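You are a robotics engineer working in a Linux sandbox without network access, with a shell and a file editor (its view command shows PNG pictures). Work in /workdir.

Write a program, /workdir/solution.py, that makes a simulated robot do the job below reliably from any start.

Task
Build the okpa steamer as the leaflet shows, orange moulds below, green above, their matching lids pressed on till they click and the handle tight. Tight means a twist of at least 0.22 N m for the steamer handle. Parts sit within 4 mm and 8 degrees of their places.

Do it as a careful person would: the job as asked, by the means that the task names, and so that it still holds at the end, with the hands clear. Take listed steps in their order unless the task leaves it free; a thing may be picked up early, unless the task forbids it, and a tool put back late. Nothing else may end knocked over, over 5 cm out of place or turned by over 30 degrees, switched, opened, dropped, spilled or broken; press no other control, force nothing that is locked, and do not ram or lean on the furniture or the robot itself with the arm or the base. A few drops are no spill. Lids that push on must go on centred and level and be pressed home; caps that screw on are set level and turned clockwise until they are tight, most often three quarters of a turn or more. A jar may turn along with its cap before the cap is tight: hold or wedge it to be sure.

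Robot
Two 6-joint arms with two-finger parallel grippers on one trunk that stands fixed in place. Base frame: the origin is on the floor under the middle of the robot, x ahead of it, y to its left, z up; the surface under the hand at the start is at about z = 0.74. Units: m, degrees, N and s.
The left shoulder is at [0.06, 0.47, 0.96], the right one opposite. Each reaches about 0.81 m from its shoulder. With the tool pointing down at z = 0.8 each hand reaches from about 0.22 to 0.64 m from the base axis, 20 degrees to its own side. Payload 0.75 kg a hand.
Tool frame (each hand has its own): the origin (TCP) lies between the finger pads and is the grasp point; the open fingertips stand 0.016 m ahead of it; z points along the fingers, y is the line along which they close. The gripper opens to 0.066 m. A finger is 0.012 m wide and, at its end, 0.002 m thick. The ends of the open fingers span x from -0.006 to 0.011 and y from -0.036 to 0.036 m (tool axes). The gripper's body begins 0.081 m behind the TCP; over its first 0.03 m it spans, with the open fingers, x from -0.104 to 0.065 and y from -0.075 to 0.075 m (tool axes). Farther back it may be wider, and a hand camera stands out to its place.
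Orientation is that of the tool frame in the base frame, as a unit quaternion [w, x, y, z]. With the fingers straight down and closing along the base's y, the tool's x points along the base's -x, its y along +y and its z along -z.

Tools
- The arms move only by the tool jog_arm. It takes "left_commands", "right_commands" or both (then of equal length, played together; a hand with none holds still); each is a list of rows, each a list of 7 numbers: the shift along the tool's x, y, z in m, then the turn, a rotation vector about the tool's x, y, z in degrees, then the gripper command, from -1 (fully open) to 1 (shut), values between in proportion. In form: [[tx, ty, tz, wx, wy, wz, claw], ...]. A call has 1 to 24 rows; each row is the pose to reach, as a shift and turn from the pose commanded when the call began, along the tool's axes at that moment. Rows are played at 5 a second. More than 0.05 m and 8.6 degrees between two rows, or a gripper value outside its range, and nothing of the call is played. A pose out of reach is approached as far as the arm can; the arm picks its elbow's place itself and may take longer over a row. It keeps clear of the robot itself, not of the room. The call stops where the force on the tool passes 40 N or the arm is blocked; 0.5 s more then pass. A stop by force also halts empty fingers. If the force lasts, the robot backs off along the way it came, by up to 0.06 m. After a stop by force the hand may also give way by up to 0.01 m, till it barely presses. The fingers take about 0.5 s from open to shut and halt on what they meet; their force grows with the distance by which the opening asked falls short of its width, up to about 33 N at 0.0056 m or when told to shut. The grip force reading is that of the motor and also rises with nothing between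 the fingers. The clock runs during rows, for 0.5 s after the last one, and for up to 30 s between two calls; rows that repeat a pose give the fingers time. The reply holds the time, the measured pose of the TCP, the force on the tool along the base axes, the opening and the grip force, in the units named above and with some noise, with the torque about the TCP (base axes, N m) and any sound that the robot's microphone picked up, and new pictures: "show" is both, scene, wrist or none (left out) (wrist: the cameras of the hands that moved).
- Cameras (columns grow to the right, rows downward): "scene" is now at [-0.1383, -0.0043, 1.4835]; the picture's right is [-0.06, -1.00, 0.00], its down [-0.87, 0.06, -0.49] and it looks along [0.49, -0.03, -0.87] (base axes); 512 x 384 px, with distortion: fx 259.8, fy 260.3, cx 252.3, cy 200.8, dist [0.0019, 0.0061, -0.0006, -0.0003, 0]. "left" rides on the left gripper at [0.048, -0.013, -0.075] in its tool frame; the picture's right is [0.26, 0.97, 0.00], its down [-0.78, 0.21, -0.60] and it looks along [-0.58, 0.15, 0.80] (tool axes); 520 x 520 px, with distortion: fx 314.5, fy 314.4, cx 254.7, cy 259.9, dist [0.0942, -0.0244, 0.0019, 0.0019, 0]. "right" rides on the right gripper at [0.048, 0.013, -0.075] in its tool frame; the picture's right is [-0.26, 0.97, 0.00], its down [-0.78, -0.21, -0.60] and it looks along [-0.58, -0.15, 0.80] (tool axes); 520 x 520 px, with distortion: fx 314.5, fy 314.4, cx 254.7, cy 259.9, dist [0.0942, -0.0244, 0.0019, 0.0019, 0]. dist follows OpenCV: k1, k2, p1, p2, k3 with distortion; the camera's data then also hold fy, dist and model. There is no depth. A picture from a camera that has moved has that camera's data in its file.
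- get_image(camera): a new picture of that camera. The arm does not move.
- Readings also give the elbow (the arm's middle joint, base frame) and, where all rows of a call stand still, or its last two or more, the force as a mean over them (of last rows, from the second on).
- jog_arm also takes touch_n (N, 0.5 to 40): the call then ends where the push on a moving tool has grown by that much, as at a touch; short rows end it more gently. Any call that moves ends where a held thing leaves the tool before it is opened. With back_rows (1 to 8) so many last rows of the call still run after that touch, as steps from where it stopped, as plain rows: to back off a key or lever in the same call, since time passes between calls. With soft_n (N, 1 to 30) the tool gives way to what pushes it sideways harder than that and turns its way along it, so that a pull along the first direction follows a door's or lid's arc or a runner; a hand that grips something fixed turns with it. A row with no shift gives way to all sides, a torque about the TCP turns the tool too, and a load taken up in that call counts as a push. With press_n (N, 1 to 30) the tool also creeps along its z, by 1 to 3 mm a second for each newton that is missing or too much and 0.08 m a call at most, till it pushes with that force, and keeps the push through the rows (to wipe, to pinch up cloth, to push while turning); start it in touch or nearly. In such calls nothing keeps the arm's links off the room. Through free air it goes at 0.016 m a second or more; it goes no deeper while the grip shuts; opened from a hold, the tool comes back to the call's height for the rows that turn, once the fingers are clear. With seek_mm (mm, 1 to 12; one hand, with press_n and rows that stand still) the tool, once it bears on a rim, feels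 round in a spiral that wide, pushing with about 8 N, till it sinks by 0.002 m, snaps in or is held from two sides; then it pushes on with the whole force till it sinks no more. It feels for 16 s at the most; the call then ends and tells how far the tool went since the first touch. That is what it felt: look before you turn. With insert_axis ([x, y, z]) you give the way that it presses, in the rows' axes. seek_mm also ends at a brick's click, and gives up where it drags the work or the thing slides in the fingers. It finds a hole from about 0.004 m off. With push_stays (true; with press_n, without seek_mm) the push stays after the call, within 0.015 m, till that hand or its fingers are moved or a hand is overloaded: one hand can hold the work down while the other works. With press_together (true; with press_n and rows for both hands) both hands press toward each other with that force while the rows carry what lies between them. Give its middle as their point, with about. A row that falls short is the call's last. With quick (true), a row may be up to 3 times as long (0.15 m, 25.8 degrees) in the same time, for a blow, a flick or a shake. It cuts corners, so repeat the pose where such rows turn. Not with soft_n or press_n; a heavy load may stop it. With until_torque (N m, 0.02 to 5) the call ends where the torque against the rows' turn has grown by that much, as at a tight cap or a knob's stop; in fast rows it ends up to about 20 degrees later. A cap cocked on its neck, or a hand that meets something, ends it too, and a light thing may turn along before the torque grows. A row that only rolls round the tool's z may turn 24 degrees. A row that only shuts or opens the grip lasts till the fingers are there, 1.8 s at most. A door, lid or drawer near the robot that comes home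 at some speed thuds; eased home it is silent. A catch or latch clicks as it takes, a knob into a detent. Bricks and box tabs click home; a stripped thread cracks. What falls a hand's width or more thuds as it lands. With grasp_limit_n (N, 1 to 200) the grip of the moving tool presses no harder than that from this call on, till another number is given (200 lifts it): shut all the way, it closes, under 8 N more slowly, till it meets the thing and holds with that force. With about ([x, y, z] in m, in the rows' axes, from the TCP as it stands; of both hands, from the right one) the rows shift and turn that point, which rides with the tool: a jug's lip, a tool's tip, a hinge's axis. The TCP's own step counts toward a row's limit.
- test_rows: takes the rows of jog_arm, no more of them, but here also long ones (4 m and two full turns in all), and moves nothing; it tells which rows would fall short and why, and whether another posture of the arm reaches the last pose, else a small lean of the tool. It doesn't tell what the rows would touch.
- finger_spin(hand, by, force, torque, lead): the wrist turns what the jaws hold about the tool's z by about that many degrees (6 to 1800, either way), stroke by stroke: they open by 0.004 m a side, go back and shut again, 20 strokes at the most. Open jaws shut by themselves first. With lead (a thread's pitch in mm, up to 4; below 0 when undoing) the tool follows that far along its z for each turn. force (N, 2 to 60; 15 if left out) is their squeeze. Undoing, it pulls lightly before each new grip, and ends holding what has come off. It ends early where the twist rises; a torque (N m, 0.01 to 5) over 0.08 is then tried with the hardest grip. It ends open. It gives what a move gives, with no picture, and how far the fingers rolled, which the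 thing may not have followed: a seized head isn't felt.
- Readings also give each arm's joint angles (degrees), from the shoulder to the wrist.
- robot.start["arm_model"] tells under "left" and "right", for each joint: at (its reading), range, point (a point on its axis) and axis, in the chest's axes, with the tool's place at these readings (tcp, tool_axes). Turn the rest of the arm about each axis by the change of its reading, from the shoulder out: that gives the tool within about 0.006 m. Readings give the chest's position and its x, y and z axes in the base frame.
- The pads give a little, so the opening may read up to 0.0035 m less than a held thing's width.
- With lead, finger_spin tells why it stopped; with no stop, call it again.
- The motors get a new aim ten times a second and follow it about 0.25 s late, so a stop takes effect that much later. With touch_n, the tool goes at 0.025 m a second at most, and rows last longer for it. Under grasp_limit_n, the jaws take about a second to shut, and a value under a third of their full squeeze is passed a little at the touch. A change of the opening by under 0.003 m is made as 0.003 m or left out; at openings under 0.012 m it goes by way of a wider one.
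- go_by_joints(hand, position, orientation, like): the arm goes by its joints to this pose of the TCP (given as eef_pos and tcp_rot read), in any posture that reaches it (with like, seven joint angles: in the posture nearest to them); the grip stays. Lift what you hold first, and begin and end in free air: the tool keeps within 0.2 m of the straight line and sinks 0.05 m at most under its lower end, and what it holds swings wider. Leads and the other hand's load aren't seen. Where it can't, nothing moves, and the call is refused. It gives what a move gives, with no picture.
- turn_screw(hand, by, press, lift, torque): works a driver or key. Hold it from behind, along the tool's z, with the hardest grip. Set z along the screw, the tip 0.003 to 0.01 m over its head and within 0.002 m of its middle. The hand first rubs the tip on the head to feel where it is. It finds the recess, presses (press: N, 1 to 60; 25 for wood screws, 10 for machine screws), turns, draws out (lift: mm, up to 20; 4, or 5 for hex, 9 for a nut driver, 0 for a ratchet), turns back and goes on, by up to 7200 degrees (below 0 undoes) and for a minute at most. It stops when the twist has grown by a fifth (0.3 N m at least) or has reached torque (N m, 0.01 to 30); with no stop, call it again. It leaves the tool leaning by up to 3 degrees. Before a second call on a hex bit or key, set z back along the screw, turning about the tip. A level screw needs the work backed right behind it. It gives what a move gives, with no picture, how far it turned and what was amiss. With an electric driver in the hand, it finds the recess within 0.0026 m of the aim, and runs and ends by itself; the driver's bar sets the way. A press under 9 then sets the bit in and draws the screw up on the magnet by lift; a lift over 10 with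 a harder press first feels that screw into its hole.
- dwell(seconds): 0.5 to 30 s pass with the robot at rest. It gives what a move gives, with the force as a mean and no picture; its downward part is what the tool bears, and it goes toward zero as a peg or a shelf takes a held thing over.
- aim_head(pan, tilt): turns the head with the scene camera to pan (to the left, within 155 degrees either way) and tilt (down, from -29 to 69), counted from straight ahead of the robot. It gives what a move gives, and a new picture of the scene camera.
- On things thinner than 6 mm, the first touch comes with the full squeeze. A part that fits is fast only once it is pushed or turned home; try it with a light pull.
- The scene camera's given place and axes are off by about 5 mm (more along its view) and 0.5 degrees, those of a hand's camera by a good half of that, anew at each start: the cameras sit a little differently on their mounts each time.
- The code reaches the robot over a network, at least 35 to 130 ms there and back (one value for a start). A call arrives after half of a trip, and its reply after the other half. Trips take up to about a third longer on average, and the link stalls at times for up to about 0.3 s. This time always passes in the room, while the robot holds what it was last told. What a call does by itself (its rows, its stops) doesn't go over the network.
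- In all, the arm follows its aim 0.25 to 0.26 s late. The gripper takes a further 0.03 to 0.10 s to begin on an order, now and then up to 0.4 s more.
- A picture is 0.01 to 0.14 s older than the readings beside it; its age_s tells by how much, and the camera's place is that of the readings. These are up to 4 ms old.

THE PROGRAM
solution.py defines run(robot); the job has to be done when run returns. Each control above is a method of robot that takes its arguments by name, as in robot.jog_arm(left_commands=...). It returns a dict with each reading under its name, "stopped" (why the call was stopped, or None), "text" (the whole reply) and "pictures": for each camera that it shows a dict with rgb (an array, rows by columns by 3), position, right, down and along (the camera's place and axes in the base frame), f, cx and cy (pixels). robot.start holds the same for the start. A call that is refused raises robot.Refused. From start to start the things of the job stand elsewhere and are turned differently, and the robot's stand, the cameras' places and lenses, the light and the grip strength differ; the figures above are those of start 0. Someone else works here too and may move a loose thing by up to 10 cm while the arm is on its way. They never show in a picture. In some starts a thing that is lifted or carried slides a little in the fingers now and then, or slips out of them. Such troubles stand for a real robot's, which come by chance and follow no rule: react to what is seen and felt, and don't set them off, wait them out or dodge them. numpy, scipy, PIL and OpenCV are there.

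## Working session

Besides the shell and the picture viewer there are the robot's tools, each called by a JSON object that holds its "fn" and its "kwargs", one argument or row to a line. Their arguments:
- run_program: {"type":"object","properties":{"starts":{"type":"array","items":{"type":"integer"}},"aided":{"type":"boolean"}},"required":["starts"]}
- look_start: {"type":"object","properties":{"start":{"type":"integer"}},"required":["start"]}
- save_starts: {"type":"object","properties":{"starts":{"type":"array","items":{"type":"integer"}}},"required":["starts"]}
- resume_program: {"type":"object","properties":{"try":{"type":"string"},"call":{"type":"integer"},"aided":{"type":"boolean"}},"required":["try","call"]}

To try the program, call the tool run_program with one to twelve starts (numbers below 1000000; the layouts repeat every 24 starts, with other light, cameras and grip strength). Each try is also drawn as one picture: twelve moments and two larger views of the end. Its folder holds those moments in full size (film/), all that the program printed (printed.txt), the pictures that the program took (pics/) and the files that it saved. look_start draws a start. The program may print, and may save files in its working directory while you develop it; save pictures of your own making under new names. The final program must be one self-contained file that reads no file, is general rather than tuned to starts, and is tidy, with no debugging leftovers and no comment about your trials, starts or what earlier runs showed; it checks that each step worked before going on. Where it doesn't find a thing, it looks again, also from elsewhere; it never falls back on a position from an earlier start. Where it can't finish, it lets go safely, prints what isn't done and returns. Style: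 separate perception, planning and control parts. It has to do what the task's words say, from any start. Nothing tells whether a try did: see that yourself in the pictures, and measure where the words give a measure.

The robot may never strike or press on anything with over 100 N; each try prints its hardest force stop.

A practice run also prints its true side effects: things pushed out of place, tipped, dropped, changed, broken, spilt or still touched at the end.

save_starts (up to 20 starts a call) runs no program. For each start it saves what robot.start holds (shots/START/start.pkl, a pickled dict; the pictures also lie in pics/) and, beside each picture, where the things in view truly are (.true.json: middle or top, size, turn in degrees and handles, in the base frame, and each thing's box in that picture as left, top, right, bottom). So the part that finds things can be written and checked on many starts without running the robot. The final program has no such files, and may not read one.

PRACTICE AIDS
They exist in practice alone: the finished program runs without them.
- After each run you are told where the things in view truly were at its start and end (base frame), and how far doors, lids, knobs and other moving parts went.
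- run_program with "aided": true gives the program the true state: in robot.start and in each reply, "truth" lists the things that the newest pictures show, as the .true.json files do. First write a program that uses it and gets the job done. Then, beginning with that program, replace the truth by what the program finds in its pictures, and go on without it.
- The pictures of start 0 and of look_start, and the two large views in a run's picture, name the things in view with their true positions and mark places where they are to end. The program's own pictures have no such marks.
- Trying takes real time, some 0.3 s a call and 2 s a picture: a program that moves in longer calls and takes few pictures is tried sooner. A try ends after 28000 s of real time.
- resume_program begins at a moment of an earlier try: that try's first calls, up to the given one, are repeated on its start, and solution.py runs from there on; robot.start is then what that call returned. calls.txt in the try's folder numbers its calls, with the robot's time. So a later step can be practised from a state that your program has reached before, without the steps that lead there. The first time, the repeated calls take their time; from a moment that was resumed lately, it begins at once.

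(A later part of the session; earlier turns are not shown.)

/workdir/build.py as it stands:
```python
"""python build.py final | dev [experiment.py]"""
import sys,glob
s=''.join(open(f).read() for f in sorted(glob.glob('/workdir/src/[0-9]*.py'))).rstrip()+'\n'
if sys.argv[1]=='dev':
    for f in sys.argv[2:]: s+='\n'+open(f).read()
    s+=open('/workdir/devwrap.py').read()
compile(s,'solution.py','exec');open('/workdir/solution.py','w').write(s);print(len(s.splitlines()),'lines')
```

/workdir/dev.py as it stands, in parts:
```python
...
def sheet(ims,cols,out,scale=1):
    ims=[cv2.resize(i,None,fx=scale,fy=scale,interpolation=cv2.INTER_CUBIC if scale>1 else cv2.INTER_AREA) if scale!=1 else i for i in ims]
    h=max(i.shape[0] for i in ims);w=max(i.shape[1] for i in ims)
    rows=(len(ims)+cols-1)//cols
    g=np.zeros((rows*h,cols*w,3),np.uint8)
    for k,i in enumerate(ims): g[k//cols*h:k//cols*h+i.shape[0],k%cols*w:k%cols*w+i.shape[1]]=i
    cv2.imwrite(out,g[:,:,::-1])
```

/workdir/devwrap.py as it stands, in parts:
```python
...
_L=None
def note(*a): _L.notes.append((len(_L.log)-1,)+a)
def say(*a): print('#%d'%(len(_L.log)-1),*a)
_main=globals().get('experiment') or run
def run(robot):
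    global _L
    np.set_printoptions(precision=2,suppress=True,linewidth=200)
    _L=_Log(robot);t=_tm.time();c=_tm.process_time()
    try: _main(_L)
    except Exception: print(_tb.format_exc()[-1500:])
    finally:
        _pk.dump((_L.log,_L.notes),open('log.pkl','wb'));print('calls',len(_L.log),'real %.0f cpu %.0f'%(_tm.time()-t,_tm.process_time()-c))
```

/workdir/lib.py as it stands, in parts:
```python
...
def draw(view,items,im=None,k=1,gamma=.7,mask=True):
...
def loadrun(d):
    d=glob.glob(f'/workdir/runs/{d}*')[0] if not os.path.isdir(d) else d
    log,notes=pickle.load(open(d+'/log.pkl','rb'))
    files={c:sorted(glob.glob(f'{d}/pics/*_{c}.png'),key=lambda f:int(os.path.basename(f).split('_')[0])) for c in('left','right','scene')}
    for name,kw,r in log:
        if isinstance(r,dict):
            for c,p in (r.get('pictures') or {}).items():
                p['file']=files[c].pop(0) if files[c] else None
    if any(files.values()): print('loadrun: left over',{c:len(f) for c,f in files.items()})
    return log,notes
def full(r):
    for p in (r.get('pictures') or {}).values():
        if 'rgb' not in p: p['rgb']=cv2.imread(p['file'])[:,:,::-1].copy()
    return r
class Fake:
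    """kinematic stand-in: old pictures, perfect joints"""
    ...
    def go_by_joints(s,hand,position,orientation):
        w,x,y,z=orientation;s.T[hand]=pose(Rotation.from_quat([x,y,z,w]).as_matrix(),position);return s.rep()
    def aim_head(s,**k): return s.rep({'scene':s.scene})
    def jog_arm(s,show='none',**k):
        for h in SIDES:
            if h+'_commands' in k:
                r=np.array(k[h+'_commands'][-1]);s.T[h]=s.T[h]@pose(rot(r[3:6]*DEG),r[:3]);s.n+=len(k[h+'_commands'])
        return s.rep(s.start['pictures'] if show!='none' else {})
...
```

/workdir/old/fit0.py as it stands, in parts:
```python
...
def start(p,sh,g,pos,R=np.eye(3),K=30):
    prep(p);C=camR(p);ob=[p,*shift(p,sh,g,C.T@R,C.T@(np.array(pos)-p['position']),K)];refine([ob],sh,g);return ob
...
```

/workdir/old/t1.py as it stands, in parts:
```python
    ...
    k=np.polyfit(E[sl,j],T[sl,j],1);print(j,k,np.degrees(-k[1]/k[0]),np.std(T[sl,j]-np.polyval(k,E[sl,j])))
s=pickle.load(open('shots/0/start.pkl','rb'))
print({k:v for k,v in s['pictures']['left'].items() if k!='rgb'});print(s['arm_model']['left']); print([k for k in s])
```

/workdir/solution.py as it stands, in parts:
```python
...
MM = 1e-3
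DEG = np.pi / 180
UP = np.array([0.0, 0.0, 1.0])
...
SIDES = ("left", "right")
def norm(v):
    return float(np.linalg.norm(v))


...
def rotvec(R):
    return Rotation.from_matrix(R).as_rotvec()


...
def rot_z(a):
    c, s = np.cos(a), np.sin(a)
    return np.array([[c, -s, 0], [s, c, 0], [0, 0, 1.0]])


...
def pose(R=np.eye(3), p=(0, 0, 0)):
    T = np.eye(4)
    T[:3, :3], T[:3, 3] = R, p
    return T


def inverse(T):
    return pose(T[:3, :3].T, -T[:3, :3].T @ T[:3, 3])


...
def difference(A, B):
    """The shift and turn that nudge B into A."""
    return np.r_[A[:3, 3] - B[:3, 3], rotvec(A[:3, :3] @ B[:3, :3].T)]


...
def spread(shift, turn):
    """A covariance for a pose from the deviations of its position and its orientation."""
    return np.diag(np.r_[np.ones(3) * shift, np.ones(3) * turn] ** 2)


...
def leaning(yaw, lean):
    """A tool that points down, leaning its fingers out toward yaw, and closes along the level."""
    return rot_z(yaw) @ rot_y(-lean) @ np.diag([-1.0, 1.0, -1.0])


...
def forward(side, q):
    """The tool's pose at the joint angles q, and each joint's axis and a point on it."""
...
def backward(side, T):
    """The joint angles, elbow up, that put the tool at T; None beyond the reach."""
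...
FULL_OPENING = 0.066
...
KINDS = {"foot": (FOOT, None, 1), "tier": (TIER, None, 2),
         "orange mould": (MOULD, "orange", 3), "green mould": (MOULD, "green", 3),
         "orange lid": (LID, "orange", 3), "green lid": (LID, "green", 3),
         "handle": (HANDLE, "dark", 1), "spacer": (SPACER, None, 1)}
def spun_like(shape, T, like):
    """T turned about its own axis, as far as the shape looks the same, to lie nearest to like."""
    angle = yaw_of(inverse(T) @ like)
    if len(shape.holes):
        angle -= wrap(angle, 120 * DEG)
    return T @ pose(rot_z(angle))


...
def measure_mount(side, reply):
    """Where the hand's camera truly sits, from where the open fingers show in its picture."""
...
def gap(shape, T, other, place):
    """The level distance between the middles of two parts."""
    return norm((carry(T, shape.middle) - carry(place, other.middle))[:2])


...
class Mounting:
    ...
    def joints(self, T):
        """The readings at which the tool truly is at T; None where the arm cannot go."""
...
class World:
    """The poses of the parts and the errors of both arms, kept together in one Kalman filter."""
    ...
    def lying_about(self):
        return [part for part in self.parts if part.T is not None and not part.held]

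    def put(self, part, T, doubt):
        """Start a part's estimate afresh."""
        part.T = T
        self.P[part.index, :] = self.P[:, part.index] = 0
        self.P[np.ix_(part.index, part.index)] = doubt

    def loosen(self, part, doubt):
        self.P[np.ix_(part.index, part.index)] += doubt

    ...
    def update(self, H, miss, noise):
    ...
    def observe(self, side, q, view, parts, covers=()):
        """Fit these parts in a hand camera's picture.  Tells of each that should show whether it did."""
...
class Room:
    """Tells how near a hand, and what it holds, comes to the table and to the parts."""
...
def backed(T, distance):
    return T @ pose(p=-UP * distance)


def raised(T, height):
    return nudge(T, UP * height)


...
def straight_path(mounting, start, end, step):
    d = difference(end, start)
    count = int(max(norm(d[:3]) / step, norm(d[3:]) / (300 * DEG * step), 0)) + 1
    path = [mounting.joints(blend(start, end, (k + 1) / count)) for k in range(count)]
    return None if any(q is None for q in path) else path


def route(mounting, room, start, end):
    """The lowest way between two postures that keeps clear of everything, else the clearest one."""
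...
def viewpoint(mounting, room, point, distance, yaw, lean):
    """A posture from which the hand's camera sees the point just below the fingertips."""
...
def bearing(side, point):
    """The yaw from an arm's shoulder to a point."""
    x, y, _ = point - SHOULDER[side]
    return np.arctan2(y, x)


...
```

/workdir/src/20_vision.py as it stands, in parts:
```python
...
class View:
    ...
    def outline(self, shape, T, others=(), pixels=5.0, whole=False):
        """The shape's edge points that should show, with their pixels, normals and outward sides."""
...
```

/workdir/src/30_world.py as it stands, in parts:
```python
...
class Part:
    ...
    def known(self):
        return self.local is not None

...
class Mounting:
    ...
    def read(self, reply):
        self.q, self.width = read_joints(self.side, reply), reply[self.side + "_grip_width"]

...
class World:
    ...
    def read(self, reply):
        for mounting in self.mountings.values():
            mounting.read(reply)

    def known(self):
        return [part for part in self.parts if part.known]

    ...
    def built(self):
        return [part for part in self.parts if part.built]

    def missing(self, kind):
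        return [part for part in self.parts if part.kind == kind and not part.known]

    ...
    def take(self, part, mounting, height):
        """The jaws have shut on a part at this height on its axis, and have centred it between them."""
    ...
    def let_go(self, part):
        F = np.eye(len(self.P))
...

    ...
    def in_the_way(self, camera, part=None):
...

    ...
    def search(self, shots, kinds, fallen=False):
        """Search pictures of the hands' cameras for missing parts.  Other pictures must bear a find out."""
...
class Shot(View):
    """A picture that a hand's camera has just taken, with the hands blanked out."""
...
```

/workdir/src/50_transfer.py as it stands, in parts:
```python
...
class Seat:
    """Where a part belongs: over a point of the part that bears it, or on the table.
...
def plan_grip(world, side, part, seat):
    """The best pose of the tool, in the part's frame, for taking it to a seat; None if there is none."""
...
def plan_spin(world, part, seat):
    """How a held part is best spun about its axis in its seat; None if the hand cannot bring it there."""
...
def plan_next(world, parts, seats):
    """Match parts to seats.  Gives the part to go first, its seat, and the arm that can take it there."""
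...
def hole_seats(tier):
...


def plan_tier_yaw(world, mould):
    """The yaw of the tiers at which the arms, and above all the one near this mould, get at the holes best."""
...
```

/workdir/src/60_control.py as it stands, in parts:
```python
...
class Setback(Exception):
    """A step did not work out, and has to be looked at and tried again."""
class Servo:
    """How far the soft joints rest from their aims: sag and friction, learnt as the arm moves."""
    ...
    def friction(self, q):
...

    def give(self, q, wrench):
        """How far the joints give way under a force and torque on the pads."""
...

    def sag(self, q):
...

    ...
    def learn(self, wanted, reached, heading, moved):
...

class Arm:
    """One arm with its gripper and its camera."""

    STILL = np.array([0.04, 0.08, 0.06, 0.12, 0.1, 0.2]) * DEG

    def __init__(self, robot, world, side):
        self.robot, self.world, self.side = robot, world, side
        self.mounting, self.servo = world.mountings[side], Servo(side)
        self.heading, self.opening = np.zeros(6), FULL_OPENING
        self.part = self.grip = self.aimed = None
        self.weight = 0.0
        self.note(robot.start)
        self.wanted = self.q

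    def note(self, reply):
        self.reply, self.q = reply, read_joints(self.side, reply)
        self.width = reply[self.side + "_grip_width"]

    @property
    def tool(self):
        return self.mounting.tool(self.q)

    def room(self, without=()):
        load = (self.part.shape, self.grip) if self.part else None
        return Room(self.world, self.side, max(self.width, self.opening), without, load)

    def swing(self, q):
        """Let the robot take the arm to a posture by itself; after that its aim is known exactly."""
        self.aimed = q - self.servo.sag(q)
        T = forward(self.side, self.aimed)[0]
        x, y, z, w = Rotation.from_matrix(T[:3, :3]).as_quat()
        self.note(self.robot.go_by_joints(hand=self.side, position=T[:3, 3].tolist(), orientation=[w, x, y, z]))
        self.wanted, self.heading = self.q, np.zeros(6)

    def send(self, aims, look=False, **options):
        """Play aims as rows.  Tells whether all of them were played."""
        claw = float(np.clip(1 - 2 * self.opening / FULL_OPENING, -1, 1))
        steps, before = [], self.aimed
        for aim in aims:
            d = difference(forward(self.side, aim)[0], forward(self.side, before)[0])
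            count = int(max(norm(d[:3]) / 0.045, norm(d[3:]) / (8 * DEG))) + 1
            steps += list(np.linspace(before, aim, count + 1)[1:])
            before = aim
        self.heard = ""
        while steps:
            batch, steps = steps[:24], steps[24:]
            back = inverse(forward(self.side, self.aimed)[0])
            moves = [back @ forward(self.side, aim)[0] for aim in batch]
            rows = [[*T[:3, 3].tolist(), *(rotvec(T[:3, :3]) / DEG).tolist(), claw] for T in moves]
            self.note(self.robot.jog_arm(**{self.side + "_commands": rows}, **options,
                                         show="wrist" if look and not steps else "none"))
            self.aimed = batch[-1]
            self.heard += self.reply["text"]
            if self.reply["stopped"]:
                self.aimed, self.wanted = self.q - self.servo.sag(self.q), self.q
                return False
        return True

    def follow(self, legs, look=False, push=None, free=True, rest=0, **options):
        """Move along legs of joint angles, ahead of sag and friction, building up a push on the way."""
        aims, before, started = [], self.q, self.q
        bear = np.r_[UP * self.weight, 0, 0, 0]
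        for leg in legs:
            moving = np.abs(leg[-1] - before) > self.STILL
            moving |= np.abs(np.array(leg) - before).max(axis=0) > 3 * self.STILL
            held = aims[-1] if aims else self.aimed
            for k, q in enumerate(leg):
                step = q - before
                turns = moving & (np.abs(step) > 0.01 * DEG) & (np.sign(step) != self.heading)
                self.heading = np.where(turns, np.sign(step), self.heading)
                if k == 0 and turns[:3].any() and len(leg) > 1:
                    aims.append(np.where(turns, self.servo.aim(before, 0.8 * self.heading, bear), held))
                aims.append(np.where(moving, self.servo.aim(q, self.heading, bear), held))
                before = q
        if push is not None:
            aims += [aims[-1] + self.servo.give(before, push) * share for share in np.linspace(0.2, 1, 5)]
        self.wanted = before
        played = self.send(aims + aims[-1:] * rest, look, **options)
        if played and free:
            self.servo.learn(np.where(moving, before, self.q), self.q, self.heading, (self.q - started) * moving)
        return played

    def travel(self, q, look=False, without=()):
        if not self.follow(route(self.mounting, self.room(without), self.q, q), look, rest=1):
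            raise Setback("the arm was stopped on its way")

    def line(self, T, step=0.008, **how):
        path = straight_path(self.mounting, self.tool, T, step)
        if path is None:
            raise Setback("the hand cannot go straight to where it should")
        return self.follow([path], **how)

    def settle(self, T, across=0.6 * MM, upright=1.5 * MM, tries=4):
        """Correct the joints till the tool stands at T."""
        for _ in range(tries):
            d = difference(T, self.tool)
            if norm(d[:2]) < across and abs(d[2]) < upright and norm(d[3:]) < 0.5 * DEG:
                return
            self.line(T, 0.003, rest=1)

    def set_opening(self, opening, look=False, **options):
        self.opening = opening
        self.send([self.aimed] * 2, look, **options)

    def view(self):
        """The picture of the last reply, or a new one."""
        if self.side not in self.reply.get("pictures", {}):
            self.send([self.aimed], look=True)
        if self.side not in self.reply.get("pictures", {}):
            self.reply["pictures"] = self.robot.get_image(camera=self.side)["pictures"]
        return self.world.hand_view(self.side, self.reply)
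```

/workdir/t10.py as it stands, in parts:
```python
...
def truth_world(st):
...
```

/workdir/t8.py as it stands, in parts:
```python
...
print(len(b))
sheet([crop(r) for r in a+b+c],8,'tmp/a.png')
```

```bash
cd /workdir; python - <<'EOF'
s=open('src/60_control.py').read()
a=s.index("class Arm:")
s=s[:a]+'''class Arm:
    """One arm with its gripper."""

    STILL = np.array([0.04, 0.08, 0.06, 0.12, 0.1, 0.2]) * DEG

    def __init__(self, robot, world, side):
        self.robot, self.world, self.side = robot, world, side
        self.mounting, self.servo = world.mountings[side], Servo(side)
        self.other = world.mountings[SIDES[side == "left"]]
        self.heading, self.opening = np.zeros(6), FULL_OPENING
        self.aimed, self.aim_known = self.q - self.servo.sag(self.q), False
        self.heard = []

    @property
    def q(self):
        return self.mounting.q

    @property
    def tool(self):
        return self.mounting.now

    @property
    def part(self):
        return next((part for part in self.world.parts if part.holder is self.mounting), None)

    @property
    def claw(self):
        return float(np.clip(1 - 2 * self.opening / FULL_OPENING, -1, 1))

    def room(self):
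        return Room(self.world, self.side, max(self.mounting.width, self.opening), load=self.part, hands=[self.other])

    def swing(self, q):
        """Let the robot take the arm to a posture by itself; after that its aim is known exactly."""
        aim = q - self.servo.sag(q)
        T = forward(self.side, aim)[0]
        x, y, z, w = Rotation.from_matrix(T[:3, :3]).as_quat()
        self.world.read(self.robot.go_by_joints(hand=self.side, position=T[:3, 3].tolist(), orientation=[w, x, y, z]))
        self.aimed, self.aim_known, self.heading = aim, True, np.zeros(6)

    def within_rows(self, start, end):
        """Aims up to the end that are at most a row apart."""
        d = difference(forward(self.side, end)[0], forward(self.side, start)[0])
        if norm(d[:3]) < 0.047 and norm(d[3:]) < 8 * DEG:
            return [end]
        return self.within_rows(start, (start + end) / 2) + self.within_rows((start + end) / 2, end)

    def send(self, aims, **options):
        """Play aims as rows.  Tells whether all of them were played."""
        steps = [step for a, b in zip([self.aimed] + aims, aims) for step in self.within_rows(a, b)]
        while steps:
            back, rows = inverse(forward(self.side, self.aimed)[0]), []
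            for aim in steps[:24]:
                T = back @ forward(self.side, aim)[0]
                turn = rotvec(T[:3, :3]) / DEG
                if rows and norm(turn - rows[-1][3:6]) > 8.5:
                    break
                rows.append([*T[:3, 3].tolist(), *turn.tolist(), self.claw])
            reply = self.robot.jog_arm(**{self.side + "_commands": rows}, **options, show="none")
            self.world.read(reply)
            self.aimed, steps = steps[len(rows) - 1], steps[len(rows):]
            self.heard.append(reply["text"])
            if reply["stopped"]:
                self.aimed, self.aim_known = self.q - self.servo.sag(self.q), False
                return False
        return True

    def follow(self, legs, free=True, rest=0):
        """Move along legs of joint angles, ahead of sag and friction."""
        aims, before, started = [], self.q, self.q
        bear = np.r_[UP * (HOLDS[self.part.shape].weight if self.part else 0), 0, 0, 0]
        for leg in legs:
            moving = np.abs(leg[-1] - before) > self.STILL
            moving |= np.abs(np.array(leg) - before).max(axis=0) > 3 * self.STILL
            held = aims[-1] if aims else self.aimed
            for k, q in enumerate(leg):
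                step = q - before
                turns = moving & (np.abs(step) > 0.01 * DEG) & (np.sign(step) != self.heading)
                self.heading = np.where(turns, np.sign(step), self.heading)
                if k == 0 and turns[:3].any() and len(leg) > 1:
                    aims.append(np.where(turns, self.servo.aim(before, 0.8 * self.heading, bear), held))
                aims.append(np.where(moving, self.servo.aim(q, self.heading, bear), held))
                before = q
        played = self.send(aims + aims[-1:] * rest)
        if played and free:
            self.servo.learn(np.where(moving, before, self.q), self.q, self.heading, (self.q - started) * moving)
        return played

    def travel(self, q):
        if q is None:
            raise Setback("the hand cannot reach where it should go")
        if not self.follow(route(self.mounting, self.room(), self.q, q)):
            raise Setback("the arm was stopped on its way")

    def line(self, T, step=0.008, **how):
        path = straight_path(self.mounting, self.tool, T, step)
        if path is None:
            raise Setback("the hand cannot go straight to where it should")
        if not self.follow([path], **how):
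            raise Setback("the hand was stopped")

    def settle(self, T, across=0.6 * MM, upright=1.5 * MM, tries=4):
        """Correct the joints till the tool stands at T."""
        for _ in range(tries):
            d = difference(T, self.tool)
            if norm(d[:2]) < across and abs(d[2]) < upright and norm(d[3:]) < 0.6 * DEG:
                return
            self.line(T, 0.003, rest=1)

    def push(self, force, rows=3):
        """Add a downward push of the pads to the present aim, or take one away."""
        change = self.servo.give(self.q, np.r_[-UP * force, 0, 0, 0])
        return self.send([self.aimed + change * (k + 1) / rows for k in range(rows)])

    def set_opening(self, opening):
        self.opening = opening
        self.send([self.aimed] * 2)
'''
open('src/60_control.py','w').write(s)
EOF
cat > src/70_skills.py <<'EOF'


# ---- Skills ------------------------------------------------------------------------------------------

# Poses of the left tool (x, y, z, yaw and lean in degrees); the right one's are their mirror images.
HOME = (0.30, 0.46, 1.02, -10, 10)
SURVEY = [(0.40, 0.55, 1.00, -15, -30), (0.55, 0.45, 1.00, -90, -30), (0.45, 0.35, 1.00, -60, -30),
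          (0.45, 0.40, 1.00, 15, -30), (0.40, 0.15, 0.97, -15, -20), (0.40, 0.15, 0.97, -45, -20),
          (0.30, 0.15, 1.00, -90, -30)]


def posture(side, x, y, z, yaw, lean):
    sign = 1 if side == "left" else -1
    return backward(side, pose(leaning(sign * yaw * DEG, lean * DEG), (x, sign * y, z)))


class Hands:
    """What the two arms can do together: look about, pick a part up and put it in a seat."""

    def __init__(self, robot):
        self.robot, self.world = robot, World()
        self.world.read(robot.start)
        self.arms = {side: Arm(robot, self.world, side) for side in SIDES}
        self.scene = None

    def partner(self, arm):
        return self.arms[arm.other.side]

    def shots(self, arms):
        rows = {arm.side + "_commands": [[0, 0, 0, 0, 0, 0, arm.claw]] for arm in arms}
        reply = self.robot.jog_arm(**rows, show="wrist")
        self.world.read(reply)
        pictures = dict(reply["pictures"])
        for arm in arms:
            if arm.side not in pictures:
                pictures.update(self.robot.get_image(camera=arm.side)["pictures"])
        return [Shot(self.world, arm.side, pictures[arm.side]) for arm in arms]

    def look(self, arms, parts):
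        """Take new pictures.  Tells of each part that should show whether any of them shows it."""
        shown = {}
        for shot in self.shots(arms):
            for part, seen in self.world.observe(shot, list(dict.fromkeys(parts))).items():
                shown[part] = seen or shown.get(part, False)
        say('look',[a.side[0] for a in arms],[(p.kind,int(b)) for p,b in shown.items() if not b],len(shown))
        note('look',{p.index[0]:(p.kind,p.T) for p in self.world.known()},{s:(m.offsets,m.base,m.camera,m.frame) for s,m in self.world.mountings.items()},[p.index[0] for p in parts])
        return shown

    def go_home(self, arm):
        arm.travel(posture(arm.side, *HOME))

    def look_over_table(self):
        self.scene = self.robot.aim_head(pan=0, tilt=52)["pictures"]["scene"]
        self.world.spot(self.scene, ("foot", "tier", "handle"))

    def survey(self):
        """Take pictures of the whole table with both hands, and find what is missing."""
        shots = []
        for arm in self.arms.values():
            foot = self.world.foot.T[:3, 3] + 0.04 * UP
            views = [posture(arm.side, *view) for view in SURVEY]
            views += [viewpoint(arm.mounting, arm.room(), foot, 0.32, bearing(arm.side, foot) + turn, 15 * DEG)
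                      for turn in np.array([-30, 30]) * DEG * (1 if arm.side == "left" else -1)]
            for q in views:
                if q is not None:
                    arm.travel(q)
                    shots += self.shots([arm])
                    self.world.observe(shots[-1], self.world.lying_about())
            self.go_home(arm)
        self.world.search(shots, list(KINDS)[::1])

    def watch(self, arm):
        """Post an arm where its camera has the steamer in view."""
        point = self.world.foot.T[:3, 3] + 0.09 * UP
        q = viewpoint(arm.mounting, arm.room(), point, 0.33, bearing(arm.side, point), 35 * DEG)
        if q is not None and np.abs(q - arm.q).max() > 6 * DEG:
            arm.travel(q)

    def pick(self, arm, part, seat):
        hold, world = HOLDS[part.shape], self.world
        if norm((self.partner(arm).tool[:3, 3] - part.middle)[:2]) < 0.25:
            self.go_home(self.partner(arm))
        arm.opening = hold.opening
        for _ in range(4):
            grip, before = plan_grip(world, arm.side, part, seat), part.T
            if grip is None:
                raise Setback(f"the {part.kind} cannot be gripped")
            arm.travel(arm.mounting.joints(backed(part.T @ grip, 0.06)))
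            if not self.look([arm], [part] + [p for p in world.lying_about() if gap(p.shape, p.T, part.shape, part.T) < 0.15]).get(part):
                raise Setback(f"the {part.kind} is not where it was")
            moved = difference(part.T, before)
            if norm(moved[:3]) < 0.008 and norm(moved[3:]) < 8 * DEG:
                break
        target = part.T @ grip
        arm.line(backed(target, 0.012), rest=1)
        e1=difference(arm.tool,backed(target,.012))
        arm.line(target, 0.004, rest=1)
        e2=difference(arm.tool,target)
        arm.settle(target, 1.2 * MM, 1.2 * MM, 2)
        say('pick',part.kind,arm.side,'lean %.0f'%(np.arccos(-grip[2,2])/DEG),'moved',mm(moved),'err',mm(e1),mm(e2),mm(difference(arm.tool,target)))
        arm.set_opening(0)
        say('width',arm.mounting.width)
        if not -0.005 < arm.mounting.width - hold.width < 0.003:
            raise Setback(f"the {part.kind} is not in the grip")
        world.take(part, arm.mounting, hold.height)
        g0=part.local;up=raised(arm.tool, 0.035)
        arm.line(up, free=False)
        say('lift err',mm(difference(arm.tool,up)))
        shown = self.look([arm], [part])
        say('grip change',mm(difference(part.local,g0)),shown.get(part))

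    def place(self, arm, seat):
        world, part, watcher = self.world, arm.part, self.partner(arm)
        hold = HOLDS[part.shape]
        parts = [world.foot] + world.built() + [part]
        self.watch(watcher)
        self.look([watcher], parts)
        spin = plan_spin(world, part, seat)
        if spin is None:
            raise Setback(f"the {part.kind} cannot be brought to its seat")

        def tool_at(height):
            return raised(seat.T, height) @ pose(rot_z(spin)) @ inverse(part.local)

        def off():
            return mm(difference(spun_like(part.shape,part.T,seat.T),seat.T))

        arm.travel(arm.mounting.joints(tool_at(seat.entry + 0.02)))
        self.look([watcher, arm], parts)
        say('hover',off())
        for _ in range(3):
            arm.settle(tool_at(seat.entry + 0.005))
            a=off()
            self.look([watcher, arm], parts)
            say('entry',a,off())
            if norm((part.T - seat.T)[:2, 3]) < 0.8 * MM:
                break
        arm.line(tool_at(max(seat.entry - 0.008, 0)), 0.003, free=False, rest=1)
        say('entered',off())
        if seat.entry > 0.008:
            arm.line(tool_at(0), 0.005, free=False, rest=1)
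        say('down',off())
        arm.heard.clear()
        pushed = 0
        while pushed < seat.push:
            step = min(seat.push - pushed, 5)
            arm.push(step);pushed += step
            say('pushed',pushed,off(),_L.log[-1][2][arm.side+'_ft_force'],extra(_L.log[-1][2]))
            if 'click' in ''.join(arm.heard): break
        world.loosen([part], spread(1.5 * MM, 2 * DEG))
        world.loosen([world.foot] + world.built(), spread(np.array([1, 1, 0]) * MM, np.array([0, 0, 1]) * DEG))
        self.look([watcher, arm], parts)
        say('seen',off())
        arm.push(-pushed)
        arm.set_opening(hold.release)
        world.let_go(part)
        world.loosen([part], spread(1.5 * MM, 2 * DEG))
        arm.line(backed(arm.tool, 0.06))
        self.look([watcher, arm], parts)
        say('released',off())
        part.built, seat.part = True, part
EOF
cat >> devwrap.py <<'EOF'
def mm(d): return np.round(np.r_[d[:3]/MM,d[3:]/DEG],1)
def extra(r):
    keys=('time_s','left','right','chest','head')
    return [l for l in r['text'].split('\n') if l and not l.startswith(keys)]+([r['stopped']] if r['stopped'] else [])
EOF
cat > exp/e2.py <<'EOF'
def experiment(robot):
    h=Hands(robot);w=h.world
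    for s in SIDES: w.mountings[s].camera,_=measure_mount(s,robot.start)
    for s in SIDES: h.arms[s].swing(posture(s,*HOME))
    h.look_over_table();h.survey()
    say('missing',[p.kind for p in w.parts if not p.known])
    K=lambda k:[p for p in w.parts if p.kind==k and p.known and not p.built]
    yaw=plan_tier_yaw(w,K('orange mould')[0])
    def do(kind,seats,n=9):
        seats=list(seats);done=[]
        while seats and K(kind) and len(done)<n:
            ps=K(kind)
            if len(ps)>len(seats): part,seat,c,side=min((plan_next(w,[p],seats) for p in ps),key=lambda x:x[2])
            else: part,seat,c,side=plan_next(w,ps,seats)
            say('=====',kind,side,round(c,1))
            h.pick(h.arms[side],part,seat);h.place(h.arms[side],seat);seats.remove(seat);done.append(part)
        return done
    t1,=do('tier',[Seat(w.foot,pose(rot_z(yaw),UP*.032),.118,2)])
    ms=do('orange mould',hole_seats(t1),2);do('orange lid',[Seat(m,pose(p=UP*.0412),.007,30) for m in ms],2)
    do('spacer',[Seat(w.foot,pose(p=UP*.057),.093,2)])
EOF
python build.py dev exp/e2.py; cat > t11.py <<'EOF'
# smoke test with a kinematic fake and blind perception
import sys;sys.argv=['x']
src=open('solution.py').read();ns={};exec(compile(src,'solution.py','exec'),ns)
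import lib,pickle,numpy as np
st=pickle.load(open('shots/0/start.pkl','rb'))
import t10
F=lib.Fake(st,st['pictures']['scene'])
F.width={'left':.066,'right':.066}
tw=t10.truth_world(0)
def spot(self,*a):
    for p,t in zip(self.parts,tw.parts):
        if t.known and not p.known: self.put(p,t.T,ns['spread'](.001,.01));p.confirmed=True
ns['World'].spot=spot;ns['World'].search=lambda *a,**k:None;ns['World'].observe=lambda s,shot,parts:{p:True for p in parts}
rep=F.rep;jog=F.jog_arm
def jog2(**k):
    r=jog(**k)
    for h in ('left','right'):
        if h+'_commands' in k:
            o=(1-k[h+'_commands'][-1][6])*.033
            F.width[h]=o if o>0 else (F.width[h]-.022 if .065>F.width[h]>.039 and F.width.get(h+'o',1)>0 else .054 if F.width[h]>.065 else F.width[h]);F.width[h+'o']=o
        r[h+'_grip_width']=F.width[h]
    r['stopped']=None;r['text']=''
    return r
F.jog_arm=jog2
ns['run'](F);print('rows',F.n)
EOF
python t11.py 2>&1 | grep -v look | tail -30 | cut -c1-220
```

```text
1506 lines
#182 lift err [ 0.9 -0.3  6.  -0.1 -0.4 -0. ]
#183 grip change [0. 0. 0. 0. 0. 0.] True
#188 hover [-0.1 -0.1 26.8 -0.  -0.  -0. ]
#190 entry [-0.3 -0.2 12.  -0.  -0.   0. ] [-0.3 -0.2 12.  -0.  -0.   0. ]
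#191 entered [-0.2 -0.3  0.2 -0.  -0.  -0. ]
#191 down [-0.2 -0.3  0.2 -0.  -0.  -0. ]
#192 pushed 5 [ -6.3   5.2 -15.8   0.6   2.4  -0. ] [0.0, 0.0, -0.1] []
#193 pushed 10 [-12.6  10.9 -31.2   1.2   4.8   0. ] [0.0, 0.0, -0.1] []
#194 pushed 15 [-19.   16.7 -45.9   1.8   7.    0. ] [0.0, 0.0, -0.1] []
#195 pushed 20 [-25.5  22.6 -60.1   2.4   9.2  -0. ] [0.0, 0.0, -0.1] []
#196 pushed 25 [-32.   28.6 -73.7   3.   11.4  -0. ] [0.0, 0.0, -0.1] []
#197 pushed 30 [-38.6  34.6 -86.6   3.5  13.4  -0. ] [0.0, 0.0, -0.1] []
#198 seen [-38.6  34.6 -86.6   3.5  13.4  -0. ]
#202 released [-4.1  1.9 -6.3 -0.1  1.7  0. ]
#202 ===== spacer left 0.4
#209 pick spacer left lean 40 moved [0. 0. 0. 0. 0. 0.] err [ 2.7  1.3  1.1 -0.  -0.1  0.1] [-1.5 -2.3  0.3 -0.  -0.  -0.2] [-0.5 -2.   1.2 -0.1 -0.1 -0.2]
#210 width 0.022
#211 lift err [ 1.6 -1.4  9.7 -0.5 -0.7 -0. ]
#212 grip change [0. 0. 0. 0. 0. 0.] True
#215 hover [ -0.7  -0.4 112.9  -0.1  -0.1  -0. ]
#220 entry [-1.5 -1.1 97.9 -0.   0.   0. ] [-1.5 -1.1 97.9 -0.   0.   0. ]
#225 entry [-1.4 -1.  97.9 -0.   0.  -0. ] [-1.4 -1.  97.9 -0.   0.  -0. ]
#230 entry [-1.4 -1.  97.9 -0.   0.   0. ] [-1.4 -1.  97.9 -0.   0.   0. ]
#231 entered [ 1.4  1.1 84.9  0.1 -0.1  0. ]
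#232 down [ 1.3  1.1 -0.2  0.   0.  -0. ]
#233 pushed 2 [-0.8  3.8 -5.7  0.7  0.6  0. ] [0.0, 0.0, -0.1] []
#234 seen [-0.8  3.8 -5.7  0.7  0.6  0. ]
#238 released [ 1.3  1.1 -0.2  0.   0.   0. ]
calls 239 real 32 cpu 33
rows 1558
```

{"fn": "run_program", "kwargs": {
  "starts": [120,121,123],
  "aided": true
}}

```text
start 120: the program ran to its end; ended at 293 s after 117 calls; force stops 0; side effects: none; picture: runs/011_start120/film.png
truly, at the start (base frame, m): steamer foot middle [0.456, -0.049, 0.815], turned -93.0 degrees; steamer tier middle [0.504, 0.328, 0.761], turned -169.0 degrees; orange mould middle [0.285, 0.379, 0.773], turned -35.0 degrees; orange mould middle [0.318, 0.26, 0.773], turned -177.0 degrees; orange mould middle [0.285, 0.151, 0.773], turned 104.0 degrees; steamer tier middle [0.49, -0.473, 0.761], turned -4.0 degrees; green mould middle [0.336, -0.443, 0.773], turned -91.0 degrees; green mould middle [0.279, -0.354, 0.773], turned 153.0 degrees; green mould middle [0.474, -0.206, 0.773], turned -160.0 degrees; spacer tube middle [0.596, 0.038, 0.765], turned 161.0 degrees; orange lid middle [0.59, 0.137, 0.761], turned -173.0 degrees; orange lid middle [0.484, 0.146, 0.761], turned -92.0 degrees; orange lid middle [0.398, 0.104, 0.758], turned -21.0 degrees; green lid middle [0.293, -0.122, 0.752], turned -126.0 degrees; green lid middle [0.288, 0.02, 0.752], turned 66.0 degrees; green lid middle [0.661, -0.206, 0.752], turned -21.0 degrees
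truly, at the end (base frame, m): steamer foot middle [0.456, -0.047, 0.815], turned -93.0 degrees; steamer tier middle [0.457, -0.048, 0.787], turned 52.0 degrees; orange mould middle [0.285, 0.379, 0.773], turned -35.0 degrees; orange mould middle [0.41, -0.011, 0.779], turned 177.0 degrees; orange mould middle [0.285, 0.151, 0.773], turned 104.0 degrees; steamer tier middle [0.49, -0.473, 0.761], turned -4.0 degrees; green mould middle [0.336, -0.443, 0.773], turned -91.0 degrees; green mould middle [0.279, -0.354, 0.773], turned 153.0 degrees; green mould middle [0.474, -0.206, 0.773], turned -160.0 degrees; spacer tube middle [0.596, 0.038, 0.765], turned 161.0 degrees; orange lid middle [0.59, 0.137, 0.761], turned -173.0 degrees; orange lid middle [0.484, 0.146, 0.761], turned -92.0 degrees; orange lid middle [0.398, 0.104, 0.758], turned -21.0 degrees; green lid middle [0.293, -0.122, 0.752], turned -126.0 degrees; green lid middle [0.288, 0.02, 0.752], turned 66.0 degrees; green lid middle [0.661, -0.206, 0.752], turned -21.0 degrees
ge [-1.   0.6  1.8 -1.6 -0.7 -0.6] True
#56 look ['r'] [] 1
#59 look ['r', 'l'] [] 2
#59 hover [ -3.5  -0.8 142.4  -0.3   1.2  -0.5]
#64 look ['r', 'l'] [] 2
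#64 entry [ -2.   -0.2 120.1   0.1   0.2  -0.3] [ -3.    0.2 120.1   0.1   0.4  -0.2]
#68 look ['r', 'l'] [] 2
#68 entry [ -0.5  -0.1 121.7  -0.1   0.2   0.3] [ -0.9   0.1 121.6  -0.1   0.3   0.3]
#71 look ['r', 'l'] [] 2
#71 entry [  0.3   0.3 122.1   0.1  -0.1  -0.1] [  0.1   0.4 121.9   0.1  -0.1  -0.2]
#72 entered [  0.7  -0.2 111.3  -0.1  -0.1  -0.1]
#73 down [ 0.7 -2.   3.9 -0.5 -0.4 -0.3]
#74 pushed 2 [ 0.4 -1.   1.6 -0.4 -0.3 -0.3] [-1.9, 2.1, 3.2] []
#75 look ['r', 'l'] [] 2
#75 seen [-0.3  0.4  1.4  2.1  1.1  1.5]
#79 look ['r', 'l'] [] 2
#79 released [-0.8  0.7  0.6  0.1 -0.7  1.6]
#79 ===== orange mould left 0.2
#82 look ['l'] [] 1
#84 pick orange mould left lean 15 moved [-0.1  0.2  0.6  0.1 -0.1  0.4] err [-0.7  1.4 -0.5  0.   0.   0.1] [ 0.8  0.2  0.2 -0.1  0.   0.3] [ 0.8  0.2  0.2 -0.1  0.   0.3]
#85 width 0.0527
#86 lift err [-0.4 -0.4  0.  -0.1 -0.   0.1]
#87 look ['l'] [] 1
#87 grip change [-1.5  0.5 -0.2 -0.7 -0.4  0.2] True
#88 look ['r'] [] 3
#91 look ['r', 'l'] [] 3
#91 hover [-1.7 -0.2 43.   0.3 -0.2  0. ]
#96 look ['r', 'l'] [] 3
#96 entry [ 0.5 -0.8 28.5 -0.3 -0.   0. ] [ 0.8 -1.3 29.1 -0.3 -0.1 -0. ]
#101 look ['r', 'l'] [] 3
#101 entry [-1.  -1.9 28.3 -0.6 -0.  -0. ] [-1.1 -1.8 28.3 -0.6 -0.1  0. ]
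#103 look ['r', 'l'] [] 3
#103 entry [-0.1 -0.8 27.8 -0.3  0.1  0. ] [ 0.  -0.9 27.8 -0.3  0.   0. ]
#104 entered [ 0.9 -0.8 15.4 -0.4 -0.1  0. ]
#105 down [ 0.9 -1.3  2.3 -0.3 -0.3 -0. ]
#106 pushed 2.0 [ 0.5 -0.   0.2  0.1 -0.3 -0. ] [-2.4, 4.1, 4.6] []
#107 look ['r', 'l'] [] 3
#107 seen [-1.1  1.   1.9 -0.1 -0.2 -0. ]
#111 look ['r', 'l'] [] 3
#111 released [ 0.1  0.1  1.3 -0.1 -0.3 -0. ]
#111 ===== orange mould right 1.2
#117 look ['r'] [('orange mould', 0)] 2
Traceback (most recent call last):
  File "solution.py", line 1499, in run
    try: _main(_L)
         ~~~~~^^^^
  File "solution.py", line 1470, in experiment
    ms=do('orange mould',hole_seats(t1),2);do('orange lid',[Seat(m,pose(p=UP*.0412),.007,30) for m in ms],2)
  File "solution.py", line 1467, in do
    h.pick(h.arms[side],part,seat);h.place(h.arms[side],seat);seats.remove(seat);done.append(part)
    ~~~~~~^^^^^^^^^^^^^^^^^^^^^^^^
  File "solution.py", line 1379, in pick
    raise Setback(f"the {part.kind} is not where it was")
<run_path>.Setback: the orange mould is not where it was

calls 118 real 452 cpu 54

start 121: the program ran to its end; ended at 210 s after 74 calls; force stops 0; side effects: none; picture: runs/011_start121/film.png
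truly, at the start (base frame, m): steamer foot middle [0.515, 0.1, 0.815], turned -79.0 degrees; steamer tier middle [0.548, 0.529, 0.761], turned -77.0 degrees; orange mould middle [0.362, 0.62, 0.764], turned 144.0 degrees; orange mould middle [0.355, 0.465, 0.773], turned 139.0 degrees; orange mould middle [0.425, 0.275, 0.773], turned 129.0 degrees; steamer tier middle [0.613, -0.289, 0.761], turned 132.0 degrees; green mould middle [0.408, -0.38, 0.764], turned -27.0 degrees; green mould middle [0.308, -0.2, 0.77], turned -148.0 degrees; green mould middle [0.333, -0.085, 0.773], turned -67.0 degrees; spacer tube middle [0.686, 0.18, 0.765], turned 62.0 degrees; orange lid middle [0.616, 0.374, 0.761], turned -12.0 degrees; orange lid middle [0.649, 0.27, 0.759], turned -162.0 degrees; orange lid middle [0.319, 0.243, 0.758], turned 113.0 degrees; green lid middle [0.462, -0.064, 0.761], turned -168.0 degrees; green lid middle [0.363, 0.155, 0.752], turned -94.0 degrees; green lid middle [0.338, 0.024, 0.752], turned 1.0 degrees
truly, at the end (base frame, m): steamer foot middle [0.515, 0.1, 0.815], turned -79.0 degrees; steamer tier middle [0.515, 0.1, 0.786], turned 150.0 degrees; orange mould middle [0.408, 0.583, 0.764], turned 143.0 degrees; orange mould middle [0.355, 0.465, 0.773], turned 139.0 degrees; orange mould middle [0.425, 0.275, 0.773], turned 129.0 degrees; steamer tier middle [0.613, -0.289, 0.761], turned 132.0 degrees; green mould middle [0.408, -0.38, 0.764], turned -27.0 degrees; green mould middle [0.308, -0.2, 0.77], turned -148.0 degrees; green mould middle [0.333, -0.085, 0.773], turned -67.0 degrees; spacer tube middle [0.686, 0.18, 0.765], turned 62.0 degrees; orange lid middle [0.616, 0.374, 0.761], turned -12.0 degrees; orange lid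 middle [0.649, 0.27, 0.759], turned -162.0 degrees; orange lid middle [0.319, 0.243, 0.758], turned 113.0 degrees; green lid middle [0.462, -0.064, 0.761], turned -168.0 degrees; green lid middle [0.363, 0.155, 0.752], turned -94.0 degrees; green lid middle [0.338, 0.024, 0.752], turned 1.0 degrees
#46 missing []
#46 ===== tier left 1.5
#49 look ['l'] [] 1
#51 pick tier left lean 35 moved [ 0.1 -0.1  0.1 -0.1  0.2  0. ] err [-2.   0.9 -1.7  0.2  0.1  0.2] [ 0.3 -0.3 -0.   0.1  0.4 -0.1] [ 0.3 -0.3 -0.   0.1  0.4 -0.1]
#52 width 0.0251
#53 lift err [ 1.6  2.3  1.1  0.7  0.  -0.4]
#54 look ['l'] [] 1
#54 grip change [-0.3  0.2  0.6 -0.3  0.5 -0.2] True
#57 look ['r'] [] 1
#60 look ['r', 'l'] [] 2
#60 hover [ -0.1  -4.5 140.6  -1.7  -0.2  -0. ]
#63 look ['r', 'l'] [] 2
#63 entry [ -0.2  -0.2 121.6   0.2   0.2  -0.1] [ -0.2  -0.3 121.8   0.1   0.2  -0.1]
#64 entered [  0.1   0.2 110.9  -0.1  -0.1   0. ]
#65 down [-0.2 -0.3  0.7  0.   0.1  0.2]
#66 pushed 2 [-0.1 -1.1  0.7 -0.2 -0.3 -0.1] [3.0, -2.2, 6.2] []
#67 look ['r', 'l'] [] 2
#67 seen [ 0.4 -1.   0.1  0.3 -0.7 -0.1]
#71 look ['r', 'l'] [] 2
#71 released [-0.5  0.1  0.6 -0.  -0.5  0. ]
#71 ===== orange mould left 0.0
#74 look ['l'] [('orange mould', 0)] 1
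Traceback (most recent call last):
  File "solution.py", line 1499, in run
    try: _main(_L)
         ~~~~~^^^^
  File "solution.py", line 1470, in experiment
    ms=do('orange mould',hole_seats(t1),2);do('orange lid',[Seat(m,pose(p=UP*.0412),.007,30) for m in ms],2)
  File "solution.py", line 1467, in do
    h.pick(h.arms[side],part,seat);h.place(h.arms[side],seat);seats.remove(seat);done.append(part)
    ~~~~~~^^^^^^^^^^^^^^^^^^^^^^^^
  File "solution.py", line 1379, in pick
    raise Setback(f"the {part.kind} is not where it was")
<run_path>.Setback: the orange mould is not where it was

calls 75 real 312 cpu 36

start 123: the program ran to its end; ended at 391 s after 143 calls; force stops 1, the hardest at 40 N; side effects: none; picture: runs/011_start123/film.png
truly, at the start (base frame, m): steamer foot middle [0.509, 0.075, 0.815], turned -5.0 degrees; steamer tier middle [0.507, 0.488, 0.761], turned 73.0 degrees; orange mould middle [0.29, 0.55, 0.764], turned -83.0 degrees; orange mould middle [0.307, 0.367, 0.773], turned -90.0 degrees; orange mould middle [0.582, 0.225, 0.773], turned -156.0 degrees; steamer tier middle [0.528, -0.271, 0.761], turned -88.0 degrees; green mould middle [0.331, -0.459, 0.764], turned -174.0 degrees; green mould middle [0.335, -0.249, 0.773], turned -88.0 degrees; green mould middle [0.333, -0.161, 0.773], turned -88.0 degrees; spacer tube middle [0.502, 0.3, 0.774], turned 134.0 degrees; orange lid middle [0.308, 0.015, 0.752], turned -70.0 degrees; orange lid middle [0.311, 0.285, 0.761], turned -158.0 degrees; orange lid middle [0.32, 0.11, 0.752], turned 136.0 degrees; green lid middle [0.615, -0.111, 0.761], turned 52.0 degrees; green lid middle [0.297, -0.081, 0.757], turned -76.0 degrees; green lid middle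 [0.459, -0.123, 0.761], turned 105.0 degrees
truly, at the end (base frame, m): steamer foot middle [0.509, 0.075, 0.815], turned -5.0 degrees; steamer tier middle [0.509, 0.075, 0.786], turned -71.0 degrees; orange mould middle [0.498, 0.017, 0.779], turned 71.0 degrees; orange mould middle [0.464, 0.114, 0.779], turned -73.0 degrees; orange mould middle [0.582, 0.225, 0.773], turned -156.0 degrees; steamer tier middle [0.528, -0.271, 0.761], turned -88.0 degrees; green mould middle [0.331, -0.459, 0.764], turned -174.0 degrees; green mould middle [0.335, -0.249, 0.773], turned -88.0 degrees; green mould middle [0.333, -0.161, 0.773], turned -88.0 degrees; spacer tube middle [0.502, 0.3, 0.774], turned 134.0 degrees; orange lid middle [0.308, 0.015, 0.752], turned -70.0 degrees; orange lid middle [0.311, 0.285, 0.761], turned -158.0 degrees; orange lid middle [0.32, 0.11, 0.752], turned 136.0 degrees; green lid middle [0.615, -0.111, 0.761], turned 52.0 degrees; green lid middle [0.297, -0.081, 0.757], turned -76.0 degrees; green lid middle [0.459, -0.123, 0.761], turned 105.0 degrees
0.   0.2 -0.1] err [-0.7  0.7  0.2  0.1  0.1  0. ] [-1.   1.3 -0.8  0.3  0.4 -0.1] [ 0.2 -0.1 -0.3 -0.2 -0.2  0.2]
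#78 width 0.0527
#79 lift err [-0.7 -0.1  0.3 -0.1 -0.  -0. ]
#80 look ['l'] [] 1
#80 grip change [-0.1  0.  -0.5 -0.   0.3  0. ] True
#81 look ['r'] [] 2
#84 look ['r', 'l'] [] 3
#84 hover [-0.1  0.3 42.3  0.1  0.1 -0. ]
#86 look ['r', 'l'] [] 3
#86 entry [ 0.5 -0.  26.8  0.1 -0.   0. ] [ 0.2  0.2 26.5  0.3  0.   0. ]
#87 entered [ 0.2 -0.1 14.6  0.3  0.  -0. ]
#88 down [-0.6 -0.6  0.9 -0.2  0.  -0. ]
#89 pushed 2.0 [ 0.1 -0.4 -0.3 -0.2 -0.2 -0. ] [4.8, -5.5, 6.8] []
#90 look ['r', 'l'] [] 3
#90 seen [-0.3 -0.8 -0.2 -0.5 -0.9 -0. ]
#94 look ['r', 'l'] [] 3
#94 released [-0.9  0.5  0.5  0.1  0.  -0. ]
#94 ===== orange mould left 1.3
#97 look ['l'] [] 1
#99 pick orange mould left lean 45 moved [ 0.4  0.3  0.7  0.1 -0.   2.1] err [-0.6 -0.2 -0.4  0.   0.3 -0. ] [-0.6 -0.  -1.   0.3 -0.1  0.1] [-0.6 -0.  -1.   0.3 -0.1  0.1]
#100 width 0.0517
#101 lift err [0.5 0.3 0.2 0.  0.  0.1]
#102 look ['l'] [] 1
#102 grip change [ 0.2 -0.1  0.   0.1  0.1  0.1] True
#103 look ['r'] [] 3
#107 look ['r', 'l'] [] 4
#107 hover [  2.2  -3.2 118.1  -0.1  -0.7  -0. ]
#116 look ['r', 'l'] [] 4
#116 entry [  2.4   2.2 113.8   1.6  -1.   -0. ] [  2.1   2.7 112.6   1.7  -0.9  -0. ]
#125 look ['r', 'l'] [] 4
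#125 entry [  1.7   4.  113.7   2.3  -0.9  -0. ] [  1.6   4.2 113.4   2.3  -0.8   0. ]
#134 look ['r', 'l'] [] 4
#134 entry [  1.6   4.2 113.7   2.2  -1.    0. ] [  1.5   4.4 113.2   2.2  -1.    0. ]
#136 entered [  1.2   4.8 113.2   2.9  -0.9  -0. ]
#138 down [ -0.7   8.2 108.9   3.8  -0.7  -0. ]
#139 pushed 2.0 [ -0.5   8.  108.9   3.7  -0.7   0. ] [-5.6, 8.5, 1.5] []
#140 look ['r', 'l'] [] 4
#140 seen [ -0.2   8.1 108.7   3.9  -0.8  -0. ]
Traceback (most recent call last):
  File "solution.py", line 1499, in run
    try: _main(_L)
         ~~~~~^^^^
  File "solution.py", line 1470, in experiment
    ms=do('orange mould',hole_seats(t1),2);do('orange lid',[Seat(m,pose(p=UP*.0412),.007,30) for m in ms],2)
  File "solution.py", line 1467, in do
    h.pick(h.arms[side],part,seat);h.place(h.arms[side],seat);seats.remove(seat);done.append(part)
                                   ~~~~~~~^^^^^^^^^^^^^^^^^^^
  File "solution.py", line 1447, in place
    arm.line(backed(arm.tool, 0.06))
    ~~~~~~~~^^^^^^^^^^^^^^^^^^^^^^^^
  File "solution.py", line 1272, in line
    raise Setback("the hand was stopped")
<run_path>.Setback: the hand was stopped

calls 144 real 597 cpu 41
```

```bash
cd /workdir; python - <<'EOF'
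s=open('devwrap.py').read()
s=s.replace("def say(*a): print('#%d'%(len(_L.log)-1),*a)","def say(*a):\n    with open('say.txt','a') as f: print('#%d'%(len(_L.log)-1),*a,file=f)")
s=s.replace("except Exception: print(_tb.format_exc()[-1500:])","except Exception as e: say(_tb.format_exc()[-1500:]);print('EXC',repr(e))")
open('devwrap.py','w').write(s)
EOF
cat >> lib.py <<'EOF'
def world_at(log,notes,i):
    """world as noted after the look at call i, and that look's shots"""
    n=[n for n in notes if n[0]<=i and n[1]=='look'][-1];w=World()
    for p in w.parts:
        if p.index[0] in n[2]: w.put(p,n[2][p.index[0]][1],spread(.0015,2*DEG));p.confirmed=True
    for s,m in w.mountings.items(): m.offsets,m.base,m.camera,m.frame=n[3][s]
    w.P[:36,:36]*=.002
    r=full(log[i][2]);w.read(r)
    return w,[Shot(w,s,p) for s,p in r['pictures'].items() if s!='scene'],[p for p in w.parts if p.index[0] in n[4]]
def show(run,idx,out='tmp/a.png',cols=4,scale=1,every=False):
    log,notes=loadrun(run);ims=[]
    for i in idx:
        w,shots,parts=world_at(log,notes,i)
        for sh in shots:
            im=draw(sh,[],mask=True)
            for p in (w.known() if every else parts):
                T=inverse(sh.camera)@p.T
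                if T[2,3]<.01: continue
                X,u,n,o,_=sh.outline(p.shape,T,w.in_the_way(sh.camera,p),6)
                for v in u: cv2.circle(im,(int(v[0]*16),int(v[1]*16)),14,(255,0,255),-1,cv2.LINE_AA,4)
            cv2.putText(im,'%d %s'%(i,sh.mounting.side),(4,20),0,.7,(255,0,0),2);ims.append(im)
    sheet(ims,min(cols,len(ims)),out,scale)
EOF
python -c "
from lib import *
show('011_start120',[117],'tmp/a.png');show('011_start123',[103,107,116],'tmp/b.png')
sheet([cv2.imread('tmp/a.png')[:,:,::-1]]+[i for i in np.array_split(cv2.imread('tmp/b.png')[:520,:,::-1],4,axis=1)]+[cv2.imread('tmp/b.png')[520:,:520,::-1]],3,'tmp/a.png')
"
```

```text
(no output)
```

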